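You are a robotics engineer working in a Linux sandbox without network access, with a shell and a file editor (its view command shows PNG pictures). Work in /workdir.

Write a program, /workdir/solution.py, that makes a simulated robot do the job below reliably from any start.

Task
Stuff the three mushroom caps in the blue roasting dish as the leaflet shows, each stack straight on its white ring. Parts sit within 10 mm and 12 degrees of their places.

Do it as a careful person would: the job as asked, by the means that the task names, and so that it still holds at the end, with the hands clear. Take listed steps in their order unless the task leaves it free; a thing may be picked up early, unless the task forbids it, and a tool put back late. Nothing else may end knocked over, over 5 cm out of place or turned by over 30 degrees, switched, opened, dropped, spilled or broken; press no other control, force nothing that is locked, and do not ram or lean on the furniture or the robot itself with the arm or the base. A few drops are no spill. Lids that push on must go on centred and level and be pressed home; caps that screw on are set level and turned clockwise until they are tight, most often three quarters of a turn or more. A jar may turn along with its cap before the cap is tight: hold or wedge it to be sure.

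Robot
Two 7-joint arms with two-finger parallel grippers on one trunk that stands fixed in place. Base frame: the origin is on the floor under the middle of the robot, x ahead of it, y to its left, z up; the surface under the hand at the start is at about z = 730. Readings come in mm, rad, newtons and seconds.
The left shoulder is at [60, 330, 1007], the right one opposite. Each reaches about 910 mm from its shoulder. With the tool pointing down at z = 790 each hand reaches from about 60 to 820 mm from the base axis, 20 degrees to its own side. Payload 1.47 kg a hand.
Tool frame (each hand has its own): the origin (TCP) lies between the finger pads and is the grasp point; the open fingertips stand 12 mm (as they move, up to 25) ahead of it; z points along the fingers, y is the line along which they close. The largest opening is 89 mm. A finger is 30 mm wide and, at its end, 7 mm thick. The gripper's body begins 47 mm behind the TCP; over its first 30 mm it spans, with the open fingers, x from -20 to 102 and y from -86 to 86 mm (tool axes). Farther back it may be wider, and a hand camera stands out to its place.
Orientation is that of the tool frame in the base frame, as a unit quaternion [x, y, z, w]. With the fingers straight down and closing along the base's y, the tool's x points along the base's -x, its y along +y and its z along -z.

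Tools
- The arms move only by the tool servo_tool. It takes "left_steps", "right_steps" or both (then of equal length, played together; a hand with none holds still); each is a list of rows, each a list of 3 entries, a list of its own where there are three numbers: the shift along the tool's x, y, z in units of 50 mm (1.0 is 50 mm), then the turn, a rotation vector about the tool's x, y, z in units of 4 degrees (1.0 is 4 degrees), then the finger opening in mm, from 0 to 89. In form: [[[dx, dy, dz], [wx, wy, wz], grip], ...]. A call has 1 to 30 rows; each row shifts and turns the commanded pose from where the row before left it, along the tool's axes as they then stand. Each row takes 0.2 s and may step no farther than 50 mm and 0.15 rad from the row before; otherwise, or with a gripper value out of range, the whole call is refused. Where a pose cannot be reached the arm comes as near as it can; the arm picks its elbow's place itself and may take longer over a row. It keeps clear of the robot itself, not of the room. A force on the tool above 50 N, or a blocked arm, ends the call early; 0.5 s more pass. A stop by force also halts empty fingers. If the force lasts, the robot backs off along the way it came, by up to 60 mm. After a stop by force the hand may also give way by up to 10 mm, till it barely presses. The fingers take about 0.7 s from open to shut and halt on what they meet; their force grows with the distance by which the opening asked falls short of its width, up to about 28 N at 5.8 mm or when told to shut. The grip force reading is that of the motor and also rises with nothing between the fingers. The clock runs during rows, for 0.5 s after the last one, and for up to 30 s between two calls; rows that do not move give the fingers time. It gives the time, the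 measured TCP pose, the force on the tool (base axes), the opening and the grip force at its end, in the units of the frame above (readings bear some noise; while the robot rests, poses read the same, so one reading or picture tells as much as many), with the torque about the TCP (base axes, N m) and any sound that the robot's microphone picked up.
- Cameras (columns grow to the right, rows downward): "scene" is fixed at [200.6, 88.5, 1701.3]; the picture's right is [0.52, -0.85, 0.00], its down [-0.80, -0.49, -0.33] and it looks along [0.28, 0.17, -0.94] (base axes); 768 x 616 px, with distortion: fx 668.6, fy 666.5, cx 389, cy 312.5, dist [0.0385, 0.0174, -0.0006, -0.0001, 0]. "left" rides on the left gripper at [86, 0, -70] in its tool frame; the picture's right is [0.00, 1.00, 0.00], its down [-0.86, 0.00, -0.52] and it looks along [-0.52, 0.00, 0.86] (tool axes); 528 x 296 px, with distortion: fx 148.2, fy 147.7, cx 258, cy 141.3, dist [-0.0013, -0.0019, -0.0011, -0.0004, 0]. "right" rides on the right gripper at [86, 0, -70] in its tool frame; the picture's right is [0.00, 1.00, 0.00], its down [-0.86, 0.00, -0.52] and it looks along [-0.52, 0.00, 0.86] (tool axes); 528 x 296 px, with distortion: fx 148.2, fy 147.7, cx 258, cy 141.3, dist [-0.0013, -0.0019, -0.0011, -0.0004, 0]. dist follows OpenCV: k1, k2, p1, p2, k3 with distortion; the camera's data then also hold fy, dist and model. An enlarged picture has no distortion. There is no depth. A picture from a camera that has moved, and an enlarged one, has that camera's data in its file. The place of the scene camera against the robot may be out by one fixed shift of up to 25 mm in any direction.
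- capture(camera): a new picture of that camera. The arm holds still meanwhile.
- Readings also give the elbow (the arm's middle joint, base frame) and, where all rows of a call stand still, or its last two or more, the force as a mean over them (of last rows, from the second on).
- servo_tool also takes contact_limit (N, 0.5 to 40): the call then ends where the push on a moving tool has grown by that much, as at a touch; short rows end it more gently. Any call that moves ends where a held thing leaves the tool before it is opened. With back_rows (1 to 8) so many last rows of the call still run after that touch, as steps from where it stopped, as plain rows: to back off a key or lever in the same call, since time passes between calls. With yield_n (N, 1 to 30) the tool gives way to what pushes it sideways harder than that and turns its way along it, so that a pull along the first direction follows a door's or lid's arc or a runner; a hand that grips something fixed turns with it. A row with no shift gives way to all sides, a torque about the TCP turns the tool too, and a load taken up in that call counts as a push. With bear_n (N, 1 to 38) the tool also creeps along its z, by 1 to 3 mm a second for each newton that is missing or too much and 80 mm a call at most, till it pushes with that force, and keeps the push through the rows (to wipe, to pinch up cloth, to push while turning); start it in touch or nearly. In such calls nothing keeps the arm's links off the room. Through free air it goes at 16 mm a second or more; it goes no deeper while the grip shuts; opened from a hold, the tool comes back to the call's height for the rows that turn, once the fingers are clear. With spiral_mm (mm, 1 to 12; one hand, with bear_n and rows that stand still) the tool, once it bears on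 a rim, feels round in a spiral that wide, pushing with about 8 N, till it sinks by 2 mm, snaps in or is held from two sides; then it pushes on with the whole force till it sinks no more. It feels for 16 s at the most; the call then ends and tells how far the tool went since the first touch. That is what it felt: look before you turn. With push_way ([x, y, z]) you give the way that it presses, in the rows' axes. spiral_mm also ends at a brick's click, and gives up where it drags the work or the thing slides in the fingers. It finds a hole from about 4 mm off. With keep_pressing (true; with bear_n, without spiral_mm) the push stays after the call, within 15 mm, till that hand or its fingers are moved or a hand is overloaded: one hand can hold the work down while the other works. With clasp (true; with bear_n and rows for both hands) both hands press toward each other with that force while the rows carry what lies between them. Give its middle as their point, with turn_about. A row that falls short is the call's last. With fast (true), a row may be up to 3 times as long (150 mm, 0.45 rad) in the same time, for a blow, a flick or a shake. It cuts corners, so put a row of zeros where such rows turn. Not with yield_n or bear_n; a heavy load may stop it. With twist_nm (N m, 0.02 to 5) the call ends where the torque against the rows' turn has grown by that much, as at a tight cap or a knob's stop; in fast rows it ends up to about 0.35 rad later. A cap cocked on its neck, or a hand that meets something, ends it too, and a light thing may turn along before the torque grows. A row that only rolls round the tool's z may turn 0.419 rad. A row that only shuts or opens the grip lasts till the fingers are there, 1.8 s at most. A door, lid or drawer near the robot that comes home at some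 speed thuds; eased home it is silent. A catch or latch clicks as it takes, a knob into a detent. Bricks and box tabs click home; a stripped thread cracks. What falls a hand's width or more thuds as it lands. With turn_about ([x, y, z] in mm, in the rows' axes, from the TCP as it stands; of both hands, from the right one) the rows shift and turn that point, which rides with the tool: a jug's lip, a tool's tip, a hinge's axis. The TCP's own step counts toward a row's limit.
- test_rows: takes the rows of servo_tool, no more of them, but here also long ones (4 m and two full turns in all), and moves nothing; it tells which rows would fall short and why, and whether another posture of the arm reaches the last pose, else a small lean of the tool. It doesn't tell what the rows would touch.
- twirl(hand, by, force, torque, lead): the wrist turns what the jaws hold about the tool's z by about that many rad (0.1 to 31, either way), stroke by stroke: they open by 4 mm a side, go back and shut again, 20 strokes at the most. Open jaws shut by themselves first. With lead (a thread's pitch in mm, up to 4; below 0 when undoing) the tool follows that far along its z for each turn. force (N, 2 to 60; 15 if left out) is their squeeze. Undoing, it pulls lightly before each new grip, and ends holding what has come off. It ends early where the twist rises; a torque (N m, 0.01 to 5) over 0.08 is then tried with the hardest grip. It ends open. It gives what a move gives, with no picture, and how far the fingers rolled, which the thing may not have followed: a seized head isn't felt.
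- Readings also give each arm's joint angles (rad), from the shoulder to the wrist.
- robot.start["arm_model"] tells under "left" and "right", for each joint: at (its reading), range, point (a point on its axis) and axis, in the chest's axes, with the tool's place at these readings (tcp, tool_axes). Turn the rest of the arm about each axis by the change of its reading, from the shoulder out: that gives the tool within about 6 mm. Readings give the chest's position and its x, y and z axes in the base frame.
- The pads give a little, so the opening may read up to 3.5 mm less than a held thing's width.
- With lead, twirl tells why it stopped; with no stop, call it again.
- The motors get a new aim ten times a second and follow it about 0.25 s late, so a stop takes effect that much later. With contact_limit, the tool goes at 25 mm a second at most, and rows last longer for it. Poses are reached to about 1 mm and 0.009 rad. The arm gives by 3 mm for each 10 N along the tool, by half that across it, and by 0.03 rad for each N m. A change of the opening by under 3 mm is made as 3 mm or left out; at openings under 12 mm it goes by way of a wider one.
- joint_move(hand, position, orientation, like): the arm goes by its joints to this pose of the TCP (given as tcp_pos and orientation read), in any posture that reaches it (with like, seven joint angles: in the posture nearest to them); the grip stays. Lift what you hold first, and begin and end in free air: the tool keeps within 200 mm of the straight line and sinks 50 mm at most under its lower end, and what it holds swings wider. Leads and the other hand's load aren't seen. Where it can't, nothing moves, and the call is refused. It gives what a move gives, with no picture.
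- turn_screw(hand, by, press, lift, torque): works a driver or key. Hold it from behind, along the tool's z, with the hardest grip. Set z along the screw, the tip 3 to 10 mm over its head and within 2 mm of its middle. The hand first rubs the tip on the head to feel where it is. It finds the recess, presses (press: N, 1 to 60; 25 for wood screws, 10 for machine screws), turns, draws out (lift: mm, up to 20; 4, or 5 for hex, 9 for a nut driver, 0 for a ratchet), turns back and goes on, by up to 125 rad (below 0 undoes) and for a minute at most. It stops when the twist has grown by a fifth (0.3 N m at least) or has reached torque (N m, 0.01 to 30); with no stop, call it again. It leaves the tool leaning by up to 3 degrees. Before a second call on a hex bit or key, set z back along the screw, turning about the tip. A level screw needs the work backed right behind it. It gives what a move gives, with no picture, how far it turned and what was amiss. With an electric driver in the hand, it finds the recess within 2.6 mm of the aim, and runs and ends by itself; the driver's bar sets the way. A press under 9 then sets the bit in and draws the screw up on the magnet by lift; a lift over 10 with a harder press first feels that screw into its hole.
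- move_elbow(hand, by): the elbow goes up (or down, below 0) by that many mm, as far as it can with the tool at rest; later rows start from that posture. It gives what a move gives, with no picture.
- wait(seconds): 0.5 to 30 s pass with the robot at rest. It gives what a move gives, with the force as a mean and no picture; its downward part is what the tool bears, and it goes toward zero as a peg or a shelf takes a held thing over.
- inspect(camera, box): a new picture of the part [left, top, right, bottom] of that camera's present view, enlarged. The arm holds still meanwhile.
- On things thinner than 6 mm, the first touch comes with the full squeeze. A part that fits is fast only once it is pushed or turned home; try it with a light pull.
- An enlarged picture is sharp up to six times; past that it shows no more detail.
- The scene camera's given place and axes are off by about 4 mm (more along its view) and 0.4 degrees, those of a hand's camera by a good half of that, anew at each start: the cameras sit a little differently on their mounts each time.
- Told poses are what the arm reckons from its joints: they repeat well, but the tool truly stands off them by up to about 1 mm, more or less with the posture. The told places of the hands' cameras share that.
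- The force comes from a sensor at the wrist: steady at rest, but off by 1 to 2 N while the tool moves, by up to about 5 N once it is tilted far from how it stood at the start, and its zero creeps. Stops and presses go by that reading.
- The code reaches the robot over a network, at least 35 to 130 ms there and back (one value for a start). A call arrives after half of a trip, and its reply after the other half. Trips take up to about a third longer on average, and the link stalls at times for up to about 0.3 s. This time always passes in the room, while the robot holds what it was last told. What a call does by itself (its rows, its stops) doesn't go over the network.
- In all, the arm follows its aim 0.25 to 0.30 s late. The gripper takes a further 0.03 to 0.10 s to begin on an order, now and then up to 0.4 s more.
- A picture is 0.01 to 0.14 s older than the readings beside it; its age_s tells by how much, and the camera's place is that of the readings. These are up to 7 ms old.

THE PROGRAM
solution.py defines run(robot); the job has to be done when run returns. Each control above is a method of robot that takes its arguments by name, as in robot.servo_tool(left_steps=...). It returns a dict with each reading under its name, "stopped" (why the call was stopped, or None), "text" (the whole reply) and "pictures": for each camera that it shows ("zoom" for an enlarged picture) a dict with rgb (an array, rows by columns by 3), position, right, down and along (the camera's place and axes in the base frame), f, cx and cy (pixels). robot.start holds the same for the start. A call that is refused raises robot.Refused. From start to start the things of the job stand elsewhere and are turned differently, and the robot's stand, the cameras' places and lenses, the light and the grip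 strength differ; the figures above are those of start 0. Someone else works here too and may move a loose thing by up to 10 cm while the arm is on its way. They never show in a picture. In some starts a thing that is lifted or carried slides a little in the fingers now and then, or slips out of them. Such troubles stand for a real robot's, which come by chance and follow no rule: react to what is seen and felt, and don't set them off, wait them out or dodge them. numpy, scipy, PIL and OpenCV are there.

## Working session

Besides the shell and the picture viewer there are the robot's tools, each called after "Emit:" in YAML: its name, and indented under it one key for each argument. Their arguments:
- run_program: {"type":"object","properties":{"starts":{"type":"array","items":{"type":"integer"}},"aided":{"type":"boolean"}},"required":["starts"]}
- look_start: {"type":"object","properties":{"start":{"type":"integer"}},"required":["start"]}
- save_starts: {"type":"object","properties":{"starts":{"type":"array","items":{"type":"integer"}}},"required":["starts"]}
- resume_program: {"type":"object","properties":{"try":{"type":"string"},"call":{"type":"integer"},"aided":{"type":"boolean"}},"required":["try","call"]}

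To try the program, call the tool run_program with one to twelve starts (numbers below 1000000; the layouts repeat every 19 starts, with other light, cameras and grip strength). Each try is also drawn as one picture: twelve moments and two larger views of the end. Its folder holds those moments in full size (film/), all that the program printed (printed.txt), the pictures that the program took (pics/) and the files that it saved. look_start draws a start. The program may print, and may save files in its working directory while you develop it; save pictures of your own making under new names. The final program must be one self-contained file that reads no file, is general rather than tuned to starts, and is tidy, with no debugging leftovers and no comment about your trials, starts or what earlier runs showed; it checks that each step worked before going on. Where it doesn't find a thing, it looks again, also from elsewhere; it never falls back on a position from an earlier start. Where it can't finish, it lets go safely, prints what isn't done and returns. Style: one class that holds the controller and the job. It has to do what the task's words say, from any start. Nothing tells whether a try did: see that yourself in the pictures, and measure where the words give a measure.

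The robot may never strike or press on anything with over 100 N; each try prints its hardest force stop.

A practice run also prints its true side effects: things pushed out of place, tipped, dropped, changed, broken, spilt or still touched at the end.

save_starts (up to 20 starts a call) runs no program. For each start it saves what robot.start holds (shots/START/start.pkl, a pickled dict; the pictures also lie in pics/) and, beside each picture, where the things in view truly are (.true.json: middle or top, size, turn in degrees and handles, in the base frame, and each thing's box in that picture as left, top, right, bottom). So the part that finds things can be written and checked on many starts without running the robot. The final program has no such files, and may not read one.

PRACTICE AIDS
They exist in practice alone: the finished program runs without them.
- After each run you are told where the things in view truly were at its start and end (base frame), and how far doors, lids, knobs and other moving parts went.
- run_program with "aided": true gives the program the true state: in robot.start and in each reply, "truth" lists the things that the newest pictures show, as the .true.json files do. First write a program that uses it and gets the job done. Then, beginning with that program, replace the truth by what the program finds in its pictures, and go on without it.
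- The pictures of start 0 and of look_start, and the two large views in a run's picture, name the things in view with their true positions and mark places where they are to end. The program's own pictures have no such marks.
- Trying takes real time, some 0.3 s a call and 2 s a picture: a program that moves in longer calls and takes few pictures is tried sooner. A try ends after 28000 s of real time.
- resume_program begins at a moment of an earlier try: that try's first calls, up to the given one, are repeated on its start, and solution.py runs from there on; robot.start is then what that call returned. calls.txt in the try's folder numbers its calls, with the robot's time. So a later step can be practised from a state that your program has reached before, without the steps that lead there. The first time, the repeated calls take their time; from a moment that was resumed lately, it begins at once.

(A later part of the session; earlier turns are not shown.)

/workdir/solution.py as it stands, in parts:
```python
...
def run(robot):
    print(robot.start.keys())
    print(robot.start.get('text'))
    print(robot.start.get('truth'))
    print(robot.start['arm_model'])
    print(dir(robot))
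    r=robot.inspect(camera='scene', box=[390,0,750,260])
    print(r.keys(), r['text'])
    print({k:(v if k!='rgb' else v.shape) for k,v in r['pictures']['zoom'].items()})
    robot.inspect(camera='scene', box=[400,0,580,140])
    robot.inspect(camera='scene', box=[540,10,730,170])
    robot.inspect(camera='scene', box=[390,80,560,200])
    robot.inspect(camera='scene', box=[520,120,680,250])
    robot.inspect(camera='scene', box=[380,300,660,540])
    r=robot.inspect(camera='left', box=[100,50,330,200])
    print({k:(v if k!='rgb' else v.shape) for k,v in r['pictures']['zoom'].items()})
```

View /workdir/runs/001_start0/pics/001_zoom.png

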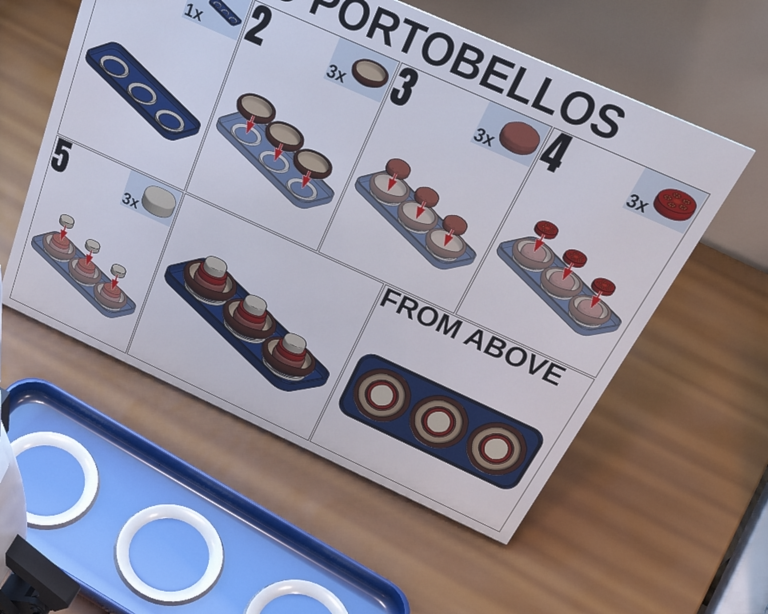

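View /workdir/runs/001_start0/pics/003_zoom.png

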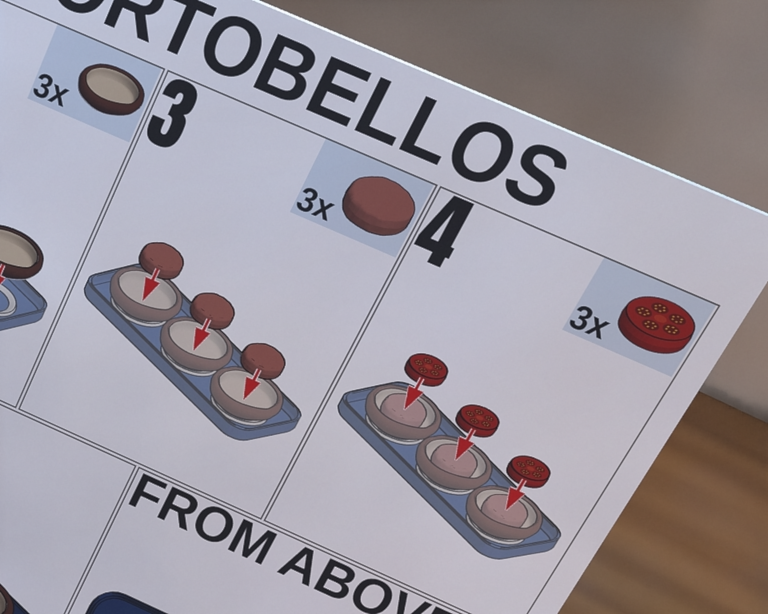

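View /workdir/runs/001_start0/pics/004_zoom.png

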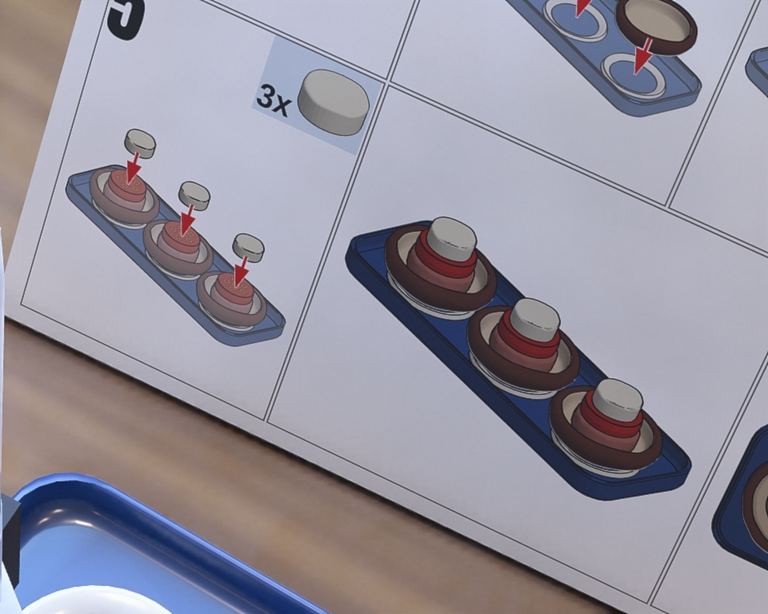

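View /workdir/runs/001_start0/pics/006_zoom.png

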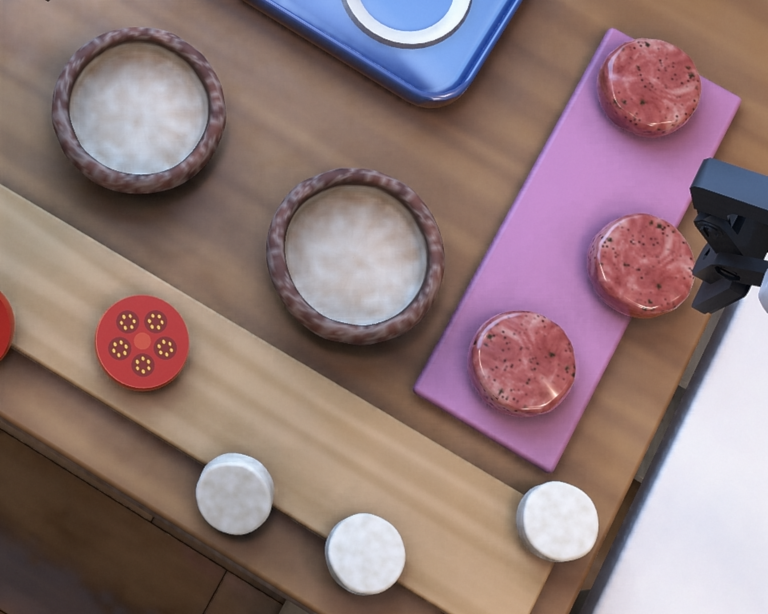

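View /workdir/runs/001_start0/film.png

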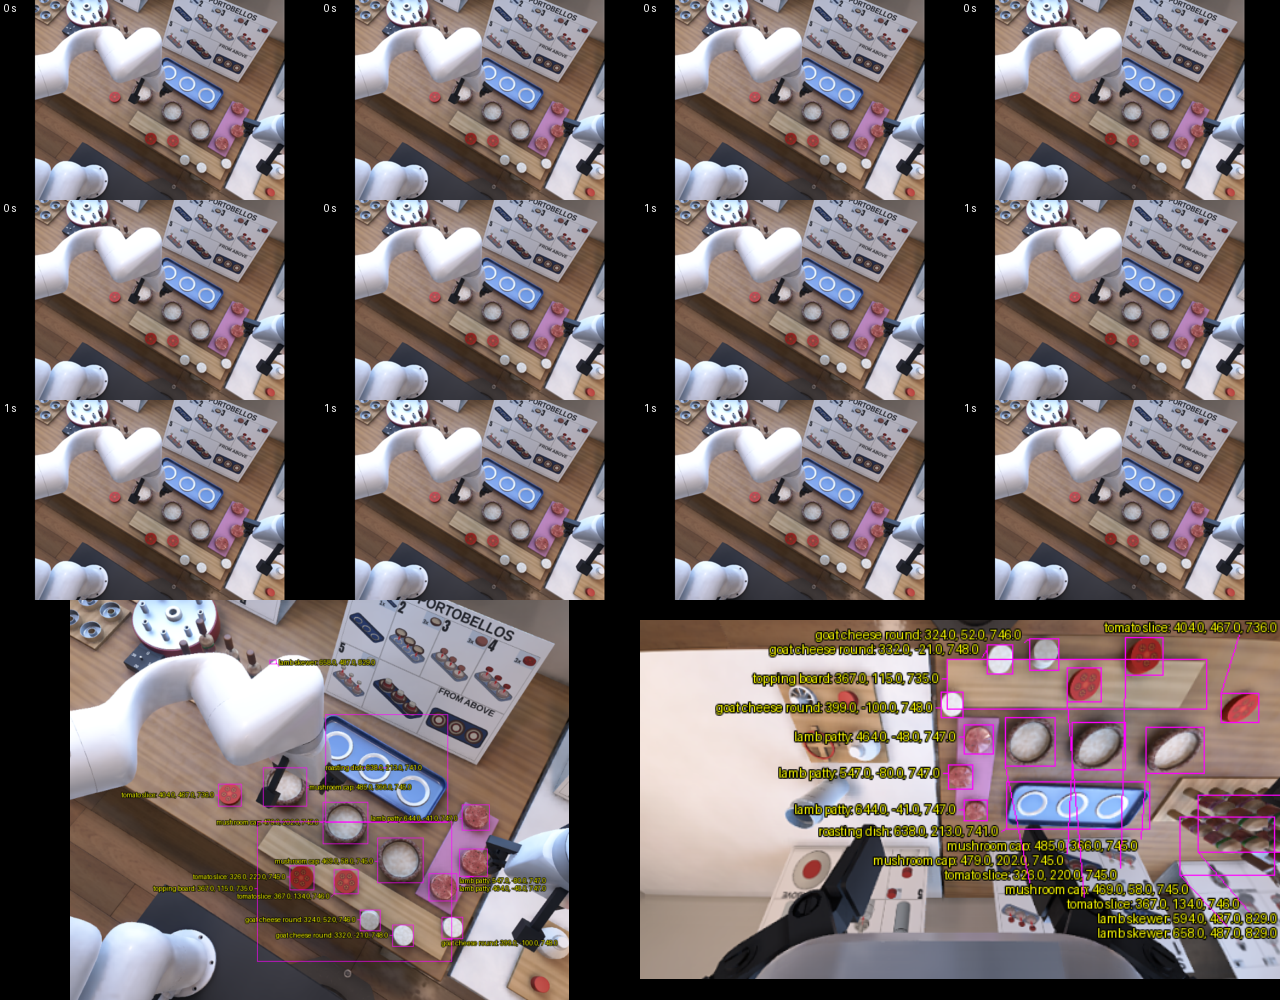

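```bash
cd /workdir; cat > mont.py <<'E'
import pickle,numpy as np,cv2,json
ims=[]
for s in range(19):
    d=pickle.load(open(f'shots/{s}/start.pkl','rb'))
    im=d['pictures']['scene']['rgb'][...,::-1].copy()
    cv2.putText(im,str(s),(10,40),0,1.4,(0,255,0),3)
    ims.append(im)
    p=d['pictures']['scene']
    print(s,im.shape,p['position'],p['along'],p['f'],d['left_tcp_pos'],d['right_tcp_pos'],d['chest position'],d['left_orientation'],d['right_orientation'], d['pictures']['left']['rgb'].shape,d['pictures']['left']['f'])
ims.append(ims[0]*0)
for k in range(5):
    a=[cv2.resize(i,(768,616)) for i in ims[4*k:4*k+4]]
    cv2.imwrite(f'pics/m{k}.png',np.vstack([np.hstack(a[:2]),np.hstack(a[2:])]))
for s in range(19):
    T={}
    for c in ['scene','left','right']:
        for t in json.load(open(f'shots/{s}/pics/000_{c}.true.json'))['things']:
            T[(t['name'],tuple(t['centre']))]=t
    print('---',s)
    for k in sorted(T):
        t=T[k]; print('  ',t['name'],[int(x) for x in t['centre']],[int(x) for x in t.get('size',[])],t.get('yaw'),t.get('tilt'))
E
python3 mont.py
```

```text
0 (616, 768, 3) [ 200.6   88.5 1701.3] [ 0.2837  0.1743 -0.9429] 668.6 [456.5, 290.9, 968.9] [452.0, -99.2, 1047.6] [-0.1, 0.3, 1006.9] [0.0, 1.0, 0.0, 0.0] [0.0, 1.0, 0.0, 0.0] (296, 528, 3) 148.2
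1 (616, 768, 3) [ 292.4    3.4 1740.9] [ 0.2575  0.0667 -0.964 ] 642.6 [509.8, 175.6, 976.6] [431.4, -167.3, 1058.1] [-0.0, 0.1, 1006.9] [0.0, 1.0, 0.0, 0.001] [0.0, 1.0, 0.0, 0.001] (296, 528, 3) 148.2
2 (616, 768, 3) [ 271.   168.  1748.2] [ 0.1664 -0.1227 -0.9784] 508.1 [442.1, 134.6, 1058.1] [528.4, -300.9, 1019.1] [0.1, -0.0, 1007.1] [0.001, 1.0, 0.001, 0.0] [0.001, 1.0, 0.0, 0.001] (296, 528, 3) 148.2
3 (616, 768, 3) [ 170.   206.1 1693.3] [ 0.3022 -0.1554 -0.9405] 712.9 [395.9, 240.6, 1073.7] [482.8, -108.0, 972.8] [-0.0, 0.1, 1007.0] [-0.001, 1.0, 0.0, 0.0] [0.0, 1.0, 0.0, 0.0] (296, 528, 3) 148.2
4 (616, 768, 3) [ 146.4  177.9 1710.4] [ 0.3489 -0.0776 -0.9339] 666.0 [482.1, 230.3, 991.0] [616.7, -158.1, 969.2] [0.0, -0.0, 1007.0] [-0.001, 1.0, 0.0, 0.001] [0.0, 1.0, 0.0, 0.0] (296, 528, 3) 148.2
5 (616, 768, 3) [ 211.5 -125.3 1745.7] [ 0.2437  0.1557 -0.9573] 718.0 [450.2, 106.1, 997.9] [501.8, -324.2, 967.7] [-0.1, 0.0, 1007.1] [-0.001, 1.0, 0.001, 0.0] [0.001, 1.0, 0.0, -0.001] (296, 528, 3) 148.2
6 (616, 768, 3) [ 296.   277.2 1716.3] [ 0.3171 -0.1912 -0.9289] 679.8 [523.5, 303.5, 984.5] [510.9, -45.9, 1024.7] [-0.1, -0.2, 1007.1] [0.0, 1.0, 0.0, 0.0] [0.001, 1.0, 0.0, -0.001] (296, 528, 3) 148.2
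7 (616, 768, 3) [ 291.4  168.  1741.4] [ 0.2395 -0.0887 -0.9668] 760.5 [449.0, 269.7, 1062.2] [443.8, -131.1, 992.4] [0.1, 0.1, 1007.1] [-0.001, 1.0, 0.0, 0.0] [-0.001, 1.0, 0.0, 0.0] (296, 528, 3) 148.2
8 (616, 768, 3) [ 159.4   99.3 1762.5] [ 0.3172 -0.0181 -0.9482] 648.0 [423.3, 187.8, 1031.8] [425.9, -180.0, 1004.2] [0.1, -0.0, 1006.9] [-0.002, 1.0, -0.001, 0.0] [-0.002, 1.0, -0.001, 0.0] (296, 528, 3) 148.2
9 (616, 768, 3) [ 431.2  -35.3 1776.2] [ 0.1506  0.1372 -0.979 ] 678.4 [445.3, 125.7, 980.0] [422.4, -187.1, 1071.2] [0.1, 0.1, 1007.0] [-0.001, 1.0, 0.0, 0.0] [-0.001, 1.0, 0.0, 0.001] (296, 528, 3) 148.2
10 (616, 768, 3) [ 415.8 -137.5 1749.1] [ 0.0977  0.1969 -0.9755] 636.1 [374.2, 112.9, 1070.9] [550.6, -261.1, 978.2] [0.1, 0.0, 1007.0] [0.0, 1.0, 0.001, -0.001] [-0.001, 1.0, 0.0, 0.0] (296, 528, 3) 148.2
11 (616, 768, 3) [ 279.3  -49.4 1713.8] [ 0.2646  0.1515 -0.9524] 655.9 [421.1, 191.7, 1075.2] [498.8, -218.6, 975.8] [0.0, -0.1, 1006.9] [0.0, 1.0, 0.0, 0.0] [0.0, 1.0, -0.001, 0.001] (296, 528, 3) 148.2
12 (616, 768, 3) [ 188.2  126.7 1757.5] [ 0.1893 -0.0135 -0.9818] 608.8 [435.3, 157.5, 1007.7] [439.6, -144.5, 1023.9] [-0.0, -0.1, 1007.1] [0.0, 1.0, -0.001, 0.001] [0.0, 1.0, 0.0, 0.0] (296, 528, 3) 148.2
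13 (616, 768, 3) [  86.3   31.4 2085.7] [ 0.2597 -0.033  -0.9651] 829.2 [437.8, 150.5, 1037.9] [471.9, -200.4, 997.8] [-0.0, -0.0, 1007.0] [0.0, 1.0, 0.0, 0.0] [0.0, 1.0, 0.0, 0.001] (296, 528, 3) 148.2
14 (616, 768, 3) [  77.7  133.9 2065.3] [ 0.2916 -0.0783 -0.9533] 829.2 [418.6, 197.5, 1021.0] [433.4, -162.5, 993.6] [-0.1, -0.1, 1007.0] [-0.001, 1.0, 0.0, 0.0] [-0.001, 1.0, 0.0, 0.001] (296, 528, 3) 148.2
15 (616, 768, 3) [ 221.1  110.7 1724. ] [ 0.1984 -0.0284 -0.9797] 581.6 [423.7, 185.3, 1070.4] [400.7, -231.2, 1064.9] [-0.1, -0.1, 1007.0] [0.0, 1.0, 0.0, -0.001] [-0.001, 1.0, 0.0, 0.001] (296, 528, 3) 148.2
16 (616, 768, 3) [ 261.9  114.3 1766.8] [ 0.2152 -0.1011 -0.9713] 798.0 [487.6, 217.2, 995.6] [558.2, -260.9, 969.1] [0.2, -0.2, 1007.0] [0.0, 1.0, 0.0, 0.0] [0.0, 1.0, 0.0, 0.001] (296, 528, 3) 148.2
17 (616, 768, 3) [  91.2   98.4 2071.6] [ 0.2416  0.0146 -0.9703] 829.2 [468.4, 267.2, 996.0] [528.0, -91.6, 1035.6] [0.1, -0.1, 1007.0] [-0.001, 1.0, 0.0, 0.0] [0.0, 1.0, 0.0, 0.0] (296, 528, 3) 148.2
18 (616, 768, 3) [ 240.6  164.3 1693. ] [ 0.2423 -0.1229 -0.9624] 567.3 [480.6, 233.0, 986.7] [421.6, -190.1, 1047.2] [-0.0, 0.1, 1007.1] [-0.001, 1.0, 0.0, 0.001] [-0.002, 1.0, 0.0, 0.001] (296, 528, 3) 148.2
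--- 0
   goat cheese round [324, 52, 746] [40, 40, 16] -164.0 31
   goat cheese round [332, -21, 748] [40, 40, 16] -52.0 0
   goat cheese round [399, -100, 748] [40, 40, 16] 163.0 0
   lamb patty [464, -48, 747] [57, 57, 19] 89.0 0
   lamb patty [547, -80, 747] [57, 57, 19] 8.0 0
   lamb patty [644, -41, 747] [57, 57, 19] -46.0 0
   lamb skewer [594, 487, 829] [31, 29, 178] 90.0 2
   lamb skewer [658, 487, 829] [31, 29, 178] 137.0 2
   mushroom cap [469, 58, 745] [97, 95, 31] -175.0 0
   mushroom cap [479, 202, 745] [97, 95, 31] 126.0 0
   mushroom cap [485, 366, 745] [97, 95, 31] 91.0 0
   roasting dish [638, 213, 741] [335, 125, 22] -93.0 0
   tomato slice [326, 220, 745] [52, 52, 12] 149.0 22
   tomato slice [367, 134, 746] [52, 52, 12] 140.0 0
   tomato slice [404, 467, 736] [52, 52, 12] -14.0 0
   topping board [367, 115, 735] [450, 75, 10] -90.0 0
--- 1
   goat cheese round [364, -177, 743] [40, 40, 16] -76.0 18
   goat cheese round [373, -106, 746] [40, 40, 16] -119.0 29
   goat cheese round [383, -17, 748] [40, 40, 16] 108.0 0
   lamb patty [493, -162, 747] [57, 57, 19] -76.0 0
   lamb patty [606, -156, 747] [57, 57, 19] 164.0 0
   lamb patty [708, -188, 747] [57, 57, 19] 39.0 0
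   lamb skewer [644, 387, 829] [31, 29, 178] 90.0 2
   lamb skewer [708, 388, 829] [31, 29, 178] 137.0 2
   mushroom cap [520, -39, 745] [97, 95, 31] -170.0 0
   mushroom cap [543, 103, 745] [97, 95, 31] 161.0 0
   mushroom cap [544, 244, 745] [97, 95, 31] 97.0 0
   roasting dish [695, 112, 741] [335, 125, 22] -93.0 0
   tomato slice [385, 68, 746] [52, 52, 12] 63.0 0
   tomato slice [417, 200, 746] [52, 52, 12] 90.0 0
   tomato slice [506, 368, 736] [52, 52, 12] 176.0 0
   topping board [417, 15, 735] [450, 75, 10] -90.0 0
--- 2
   goat cheese round [317, -277, 748] [40, 40, 16] 90.0 0
   goat cheese round [317, -211, 748] [40, 40, 16] 90.0 0
   goat cheese round [317, -145, 748] [40, 40, 16] 90.0 0
   lamb patty [414, -299, 745] [57, 57, 19] 27.0 13
   lamb patty [529, -281, 747] [57, 57, 19] -142.0 0
   lamb patty [705, -274, 739] [57, 57, 19] -156.0 0
   lamb skewer [544, 287, 829] [31, 29, 178] 90.0 2
   lamb skewer [608, 288, 829] [31, 29, 178] 137.0 2
   mushroom cap [420, -139, 745] [97, 95, 31] -170.0 0
   mushroom cap [420, -17, 745] [97, 95, 31] 140.0 0
   mushroom cap [420, 105, 745] [97, 95, 31] 90.0 0
   patty board [500, -243, 734] [85, 250, 8] -90.0 0
   roasting dish [579, 31, 741] [335, 125, 22] -88.0 0
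   tomato slice [287, 120, 746] [52, 52, 12] -73.0 0
   tomato slice [317, -66, 746] [52, 52, 12] 140.0 0
   tomato slice [324, 208, 736] [52, 52, 12] 90.0 0
--- 3
   goat cheese round [270, -157, 745] [40, 40, 16] -164.0 24
   goat cheese round [317, -61, 748] [40, 40, 16] 90.0 0
   goat cheese round [413, -158, 738] [40, 40, 16] -93.0 0
   lamb patty [417, -93, 747] [57, 57, 19] 90.0 0
   lamb patty [501, -138, 747] [57, 57, 19] -1.0 19
   lamb patty [602, -134, 747] [57, 57, 19] -177.0 0
   mushroom cap [420, 11, 745] [97, 95, 31] -170.0 0
   mushroom cap [420, 133, 745] [97, 95, 31] 140.0 0
   mushroom cap [420, 255, 745] [97, 95, 31] 90.0 0
   patty board [500, -93, 734] [85, 250, 8] -90.0 0
   roasting dish [581, 154, 741] [335, 125, 22] -93.0 0
   shaker lid [427, -332, 766] [60, 60, 53] 90.0 0
   tomato slice [295, 99, 746] [52, 52, 12] -180.0 0
   tomato slice [296, 312, 741] [52, 52, 12] 60.0 13
   tomato slice [303, 188, 746] [52, 52, 12] 95.0 0
   topping board [317, 65, 735] [450, 75, 10] -90.0 0
--- 4
   goat cheese round [388, -143, 748] [40, 40, 16] 70.0 0
   goat cheese round [417, -61, 748] [40, 40, 16] 90.0 0
   goat cheese round [417, 5, 748] [40, 40, 16] 90.0 0
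   lamb patty [510, -149, 745] [57, 57, 19] 172.0 13
   lamb patty [600, -93, 747] [57, 57, 19] 160.0 0
   lamb patty [765, -121, 739] [57, 57, 19] 168.0 0
   lamb skewer [644, 437, 829] [31, 29, 178] 90.0 2
   mushroom cap [533, 144, 745] [97, 95, 31] 147.0 0
   mushroom cap [543, 14, 745] [97, 95, 31] 177.0 0
   mushroom cap [559, 310, 745] [97, 95, 31] 96.0 0
   patty board [600, -93, 734] [85, 250, 8] -90.0 0
   roasting dish [691, 136, 741] [335, 125, 22] -90.0 0
   shaker lid [527, -332, 766] [60, 60, 53] 90.0 0
   tomato slice [417, 84, 746] [52, 52, 12] 140.0 0
   tomato slice [417, 250, 746] [52, 52, 12] 90.0 0
   tomato slice [453, 382, 736] [52, 52, 12] 170.0 0
--- 5
   goat cheese round [252, -160, 748] [40, 40, 16] 8.0 0
   goat cheese round [267, -227, 748] [40, 40, 16] 90.0 0
   goat cheese round [267, -95, 748] [40, 40, 16] 90.0 0
   lamb patty [393, -198, 747] [57, 57, 19] 88.0 0
   lamb patty [476, -201, 747] [57, 57, 19] 158.0 0
   lamb patty [559, -203, 747] [57, 57, 19] -132.0 0
   mushroom cap [370, -89, 745] [97, 95, 31] -170.0 0
   mushroom cap [371, 62, 745] [97, 95, 31] 153.0 0
   mushroom cap [383, 203, 745] [97, 95, 31] 79.0 0
   patty board [476, -201, 734] [85, 250, 8] -92.0 0
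   roasting dish [533, 56, 741] [335, 125, 22] -95.0 0
   shaker beaker [480, -530, 796] [60, 60, 132] -90.0 0
   shaker lid [377, -432, 766] [60, 60, 53] 90.0 0
   tomato slice [224, 92, 744] [52, 52, 12] 175.0 20
   tomato slice [267, -16, 746] [52, 52, 12] 140.0 0
   tomato slice [270, 182, 746] [52, 52, 12] 30.0 0
--- 6
   goat cheese round [438, -17, 748] [40, 40, 16] 1.0 0
   goat cheese round [440, -94, 748] [40, 40, 16] -159.0 0
   goat cheese round [467, 55, 748] [40, 40, 16] 90.0 0
   lamb patty [580, -61, 747] [57, 57, 19] 91.0 0
   lamb patty [662, -60, 747] [57, 57, 19] 161.0 0
   lamb patty [782, -98, 747] [57, 57, 19] -7.0 0
   lamb skewer [694, 487, 829] [31, 29, 178] 90.0 2
   mushroom cap [570, 183, 745] [97, 95, 31] 140.0 0
   mushroom cap [570, 305, 745] [97, 95, 31] 90.0 0
   mushroom cap [585, 57, 745] [97, 95, 31] -174.0 0
   patty board [662, -60, 734] [85, 250, 8] -89.0 0
   roasting dish [729, 204, 741] [335, 125, 22] -88.0 0
   tomato slice [467, 134, 746] [52, 52, 12] 140.0 0
   tomato slice [467, 217, 746] [52, 52, 12] 115.0 0
   tomato slice [507, 477, 736] [52, 52, 12] 69.0 0
   topping board [467, 115, 735] [450, 75, 10] -90.0 0
--- 7
   goat cheese round [332, -148, 748] [40, 40, 16] -40.0 0
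   goat cheese round [348, -10, 748] [40, 40, 16] -157.0 0
   goat cheese round [367, -74, 748] [40, 40, 16] 1.0 0
   lamb patty [465, -144, 747] [57, 57, 19] 61.0 19
   lamb patty [559, -96, 747] [57, 57, 19] 161.0 0
   lamb patty [667, -148, 745] [57, 57, 19] 174.0 13
   lamb skewer [594, 437, 829] [31, 29, 178] 90.0 2
   mushroom cap [474, 327, 745] [97, 95, 31] 86.0 0
   mushroom cap [477, 165, 745] [97, 95, 31] 143.0 0
   mushroom cap [498, 29, 745] [97, 95, 31] -176.0 0
   patty board [559, -96, 734] [85, 250, 8] -89.0 0
   roasting dish [651, 135, 741] [335, 125, 22] -87.0 0
   shaker lid [477, -332, 766] [60, 60, 53] 90.0 0
   tomato slice [326, 71, 745] [52, 52, 12] 95.0 22
   tomato slice [359, 363, 736] [52, 52, 12] 140.0 0
   tomato slice [367, 167, 746] [52, 52, 12] 115.0 0
--- 8
   goat cheese round [417, -177, 748] [40, 40, 16] 90.0 0
   goat cheese round [417, -111, 748] [40, 40, 16] 90.0 0
   goat cheese round [417, -45, 748] [40, 40, 16] 90.0 0
   lamb patty [515, -198, 747] [57, 57, 19] 9.0 0
   lamb patty [607, -211, 745] [57, 57, 19] -22.0 15
   lamb patty [738, -213, 744] [57, 57, 19] 33.0 15
   mushroom cap [520, -32, 745] [97, 95, 31] 174.0 0
   mushroom cap [524, 127, 745] [97, 95, 31] 140.0 0
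   mushroom cap [528, 267, 745] [97, 95, 31] 87.0 0
   roasting dish [691, 110, 741] [335, 125, 22] -96.0 0
   shaker lid [527, -382, 766] [60, 60, 53] 90.0 0
   spout cap [442, -390, 748] [29, 29, 17] 90.0 0
   tomato slice [382, 184, 746] [52, 52, 12] -160.0 0
   tomato slice [417, 34, 746] [52, 52, 12] 140.0 0
   tomato slice [498, 414, 736] [52, 52, 12] 132.0 0
   topping board [417, 15, 735] [450, 75, 10] -90.0 0
--- 9
   goat cheese round [466, -240, 748] [40, 40, 16] 65.0 0
   goat cheese round [467, -161, 748] [40, 40, 16] 90.0 0
   goat cheese round [467, -95, 748] [40, 40, 16] 90.0 0
   lamb patty [550, -219, 747] [57, 57, 19] -105.0 0
   lamb patty [650, -193, 747] [57, 57, 19] 160.0 0
   lamb patty [741, -244, 746] [57, 57, 19] -79.0 15
   lamb skewer [689, 401, 829] [31, 29, 178] -176.0 2
   lamb skewer [694, 337, 829] [31, 29, 178] 90.0 2
   mushroom cap [570, -89, 745] [97, 95, 31] -170.0 0
   mushroom cap [570, 33, 745] [97, 95, 31] 140.0 0
   mushroom cap [580, 169, 745] [97, 95, 31] 81.0 0
   roasting dish [726, 97, 741] [335, 125, 22] -94.0 0
   tomato slice [421, 187, 744] [52, 52, 12] 134.0 19
   tomato slice [467, -16, 746] [52, 52, 12] 140.0 0
   tomato slice [467, 67, 746] [52, 52, 12] 115.0 0
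   topping board [467, -35, 735] [450, 75, 10] -90.0 0
--- 10
   goat cheese round [403, -230, 748] [40, 40, 16] 88.0 0
   goat cheese round [405, -164, 748] [40, 40, 16] 88.0 0
   goat cheese round [407, -98, 748] [40, 40, 16] 88.0 0
   lamb patty [530, -242, 746] [57, 57, 19] -152.0 17
   lamb patty [634, -231, 747] [57, 57, 19] -131.0 0
   lamb patty [832, -154, 739] [57, 57, 19] 33.0 0
   mushroom cap [520, -89, 745] [97, 95, 31] -170.0 0
   mushroom cap [527, 40, 745] [97, 95, 31] 178.0 0
   mushroom cap [533, 185, 745] [97, 95, 31] 91.0 0
   patty board [600, -193, 734] [85, 250, 8] -90.0 0
   roasting dish [664, 72, 741] [335, 125, 22] -91.0 0
   shaker lid [527, -432, 766] [60, 60, 53] 90.0 0
   spout cap [442, -440, 748] [29, 29, 17] 90.0 0
   tomato slice [379, 8, 746] [52, 52, 12] 3.0 0
   tomato slice [389, 236, 736] [52, 52, 12] -32.0 0
   tomato slice [415, 132, 746] [52, 52, 12] 158.0 0
--- 11
   goat cheese round [381, -94, 748] [40, 40, 16] 30.0 0
   goat cheese round [433, -266, 746] [40, 40, 16] -7.0 30
   goat cheese round [495, -215, 746] [40, 40, 16] 129.0 0
   lamb patty [600, -193, 747] [57, 57, 19] 160.0 0
   lamb patty [687, -217, 747] [57, 57, 19] -180.0 0
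   lamb patty [826, -171, 739] [57, 57, 19] -49.0 0
   mushroom cap [520, -89, 745] [97, 95, 31] -170.0 0
   mushroom cap [524, 35, 745] [97, 95, 31] 136.0 0
   mushroom cap [541, 177, 745] [97, 95, 31] 84.0 0
   patty board [600, -193, 734] [85, 250, 8] -90.0 0
   roasting dish [686, 57, 741] [335, 125, 22] -87.0 0
   shaker lid [527, -432, 766] [60, 60, 53] 90.0 0
   tomato slice [388, 80, 746] [52, 52, 12] 14.0 0
   tomato slice [417, -16, 746] [52, 52, 12] 140.0 0
   tomato slice [477, 297, 736] [52, 52, 12] 105.0 0
   topping board [417, -35, 735] [450, 75, 10] -90.0 0
--- 12
   goat cheese round [317, -111, 748] [40, 40, 16] 90.0 0
   goat cheese round [317, -45, 748] [40, 40, 16] 90.0 0
   goat cheese round [340, -204, 748] [40, 40, 16] -163.0 0
   lamb patty [413, -200, 745] [57, 57, 19] -12.0 13
   lamb patty [515, -144, 747] [57, 57, 19] -102.0 0
   lamb patty [607, -197, 745] [57, 57, 19] -63.0 14
   lamb skewer [544, 387, 829] [31, 29, 178] 90.0 2
   mushroom cap [420, 83, 745] [97, 95, 31] 140.0 0
   mushroom cap [431, 223, 745] [97, 95, 31] 77.0 0
   mushroom cap [440, -39, 745] [97, 95, 31] -176.0 0
   patty board [500, -143, 734] [85, 250, 8] -90.0 0
   roasting dish [575, 124, 741] [335, 125, 22] -91.0 0
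   tomato slice [277, 120, 746] [52, 52, 12] 102.0 24
   tomato slice [301, 221, 746] [52, 52, 12] 39.0 0
   tomato slice [317, 34, 746] [52, 52, 12] 140.0 0
   topping board [317, 15, 735] [450, 75, 10] -90.0 0
--- 13
   goat cheese round [318, -104, 744] [40, 40, 16] 74.0 21
   goat cheese round [319, -240, 744] [40, 40, 16] -148.0 22
   goat cheese round [391, -214, 748] [40, 40, 16] 20.0 0
   lamb patty [467, -193, 747] [57, 57, 19] 90.0 0
   lamb patty [607, -186, 747] [57, 57, 19] 63.0 0
   lamb patty [786, -218, 739] [57, 57, 19] -76.0 0
   lamb skewer [594, 337, 829] [31, 29, 178] 90.0 2
   mushroom cap [470, -89, 745] [97, 95, 31] -170.0 0
   mushroom cap [470, 33, 745] [97, 95, 31] 140.0 0
   mushroom cap [477, 194, 745] [97, 95, 31] 83.0 0
   patty board [550, -193, 734] [85, 250, 8] -90.0 0
   roasting dish [634, 51, 741] [335, 125, 22] -95.0 0
   tomato slice [341, 19, 746] [52, 52, 12] 103.0 0
   tomato slice [344, 108, 746] [52, 52, 12] -166.0 0
   tomato slice [361, 195, 745] [52, 52, 12] 58.0 21
   topping board [367, -35, 735] [450, 75, 10] -90.0 0
--- 14
   goat cheese round [417, -227, 748] [40, 40, 16] 90.0 0
   goat cheese round [417, -161, 748] [40, 40, 16] 90.0 0
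   goat cheese round [417, -95, 748] [40, 40, 16] 90.0 0
   lamb patty [503, -253, 747] [57, 57, 19] 93.0 18
   lamb patty [609, -207, 747] [57, 57, 19] 160.0 0
   lamb patty [790, -184, 739] [57, 57, 19] 126.0 0
   lamb skewer [644, 337, 829] [31, 29, 178] 90.0 2
   mushroom cap [507, 271, 745] [97, 95, 31] 76.0 0
   mushroom cap [519, -97, 745] [97, 95, 31] -176.0 0
   mushroom cap [543, 51, 745] [97, 95, 31] 146.0 0
   patty board [609, -207, 734] [85, 250, 8] -90.0 0
   roasting dish [694, 62, 741] [335, 125, 22] -91.0 0
   tomato slice [386, 257, 736] [52, 52, 12] -65.0 0
   tomato slice [417, -16, 746] [52, 52, 12] 140.0 0
   tomato slice [417, 67, 746] [52, 52, 12] 115.0 0
   topping board [417, -35, 735] [450, 75, 10] -90.0 0
--- 15
   goat cheese round [318, -236, 744] [40, 40, 16] -12.0 22
   goat cheese round [348, -156, 748] [40, 40, 16] 76.0 0
   goat cheese round [367, -95, 748] [40, 40, 16] 90.0 0
   lamb patty [437, -251, 744] [57, 57, 19] 23.0 12
   lamb patty [533, -195, 747] [57, 57, 19] -152.0 0
   lamb patty [651, -216, 747] [57, 57, 19] -71.0 0
   lamb skewer [589, 401, 829] [31, 29, 178] -176.0 2
   lamb skewer [594, 337, 829] [31, 29, 178] 90.0 2
   mushroom cap [470, 33, 745] [97, 95, 31] 140.0 0
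   mushroom cap [477, 180, 745] [97, 95, 31] 84.0 0
   mushroom cap [483, -85, 745] [97, 95, 31] -176.0 0
   patty board [550, -193, 734] [85, 250, 8] -90.0 0
   roasting dish [623, 77, 741] [335, 125, 22] -90.0 0
   tomato slice [320, -27, 743] [52, 52, 12] -29.0 18
   tomato slice [337, 167, 746] [52, 52, 12] -70.0 0
   tomato slice [367, 67, 746] [52, 52, 12] 115.0 0
--- 16
   goat cheese round [293, 146, 748] [40, 40, 16] 134.0 0
   goat cheese round [307, -168, 748] [40, 40, 16] 1.0 0
   goat cheese round [317, -227, 748] [40, 40, 16] 90.0 0
   lamb patty [417, -193, 747] [57, 57, 19] 90.0 0
   lamb patty [528, -170, 747] [57, 57, 19] -67.0 0
   lamb patty [624, -186, 747] [57, 57, 19] 40.0 0
   lamb skewer [544, 337, 829] [31, 29, 178] 90.0 2
   lamb skewer [608, 338, 829] [31, 29, 178] 137.0 2
   mushroom cap [420, -89, 745] [97, 95, 31] -170.0 0
   mushroom cap [421, 71, 745] [97, 95, 31] 150.0 0
   mushroom cap [437, 202, 745] [97, 95, 31] 93.0 0
   patty board [500, -193, 734] [85, 250, 8] -90.0 0
   roasting dish [583, 59, 741] [335, 125, 22] -88.0 0
   tomato slice [316, 272, 736] [52, 52, 12] 172.0 0
   tomato slice [317, -16, 746] [52, 52, 12] 140.0 0
   tomato slice [317, 67, 746] [52, 52, 12] 115.0 0
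--- 17
   goat cheese round [267, -127, 748] [40, 40, 16] 90.0 0
   goat cheese round [267, -61, 748] [40, 40, 16] 90.0 0
   goat cheese round [267, 5, 748] [40, 40, 16] 90.0 0
   lamb patty [337, -124, 747] [57, 57, 19] 155.0 0
   lamb patty [489, -125, 747] [57, 57, 19] 104.0 0
   lamb patty [579, -105, 747] [57, 57, 19] 151.0 18
   lamb skewer [489, 501, 829] [31, 29, 178] -176.0 2
   lamb skewer [494, 437, 829] [31, 29, 178] 90.0 2
   lamb skewer [558, 437, 829] [31, 29, 178] 137.0 2
   mushroom cap [370, 11, 745] [97, 95, 31] -170.0 0
   mushroom cap [370, 133, 745] [97, 95, 31] 140.0 0
   mushroom cap [370, 255, 745] [97, 95, 31] 90.0 0
   roasting dish [523, 178, 741] [335, 125, 22] -94.0 0
   tomato slice [222, 168, 744] [52, 52, 12] 4.0 19
   tomato slice [267, 84, 746] [52, 52, 12] 140.0 0
   tomato slice [304, 409, 736] [52, 52, 12] 164.0 0
--- 18
   goat cheese round [379, -161, 748] [40, 40, 16] 87.0 0
   goat cheese round [415, -87, 748] [40, 40, 16] 90.0 0
   goat cheese round [439, -145, 748] [40, 40, 16] -67.0 0
   lamb patty [517, -143, 747] [57, 57, 19] 90.0 0
   lamb patty [593, -195, 745] [57, 57, 19] -97.0 15
   lamb patty [674, -116, 747] [57, 57, 19] 85.0 0
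   lamb skewer [639, 451, 829] [31, 29, 178] -176.0 2
   lamb skewer [644, 387, 829] [31, 29, 178] 90.0 2
   lamb skewer [708, 388, 829] [31, 29, 178] 137.0 2
   mushroom cap [520, -39, 745] [97, 95, 31] -170.0 0
   mushroom cap [520, 83, 745] [97, 95, 31] 140.0 0
   mushroom cap [548, 218, 745] [97, 95, 31] 99.0 0
   roasting dish [700, 120, 741] [335, 125, 22] -92.0 0
   tomato slice [388, 162, 746] [52, 52, 12] -75.0 0
   tomato slice [414, 58, 746] [52, 52, 12] 140.0 0
   tomato slice [486, 357, 736] [52, 52, 12] 23.0 0
```

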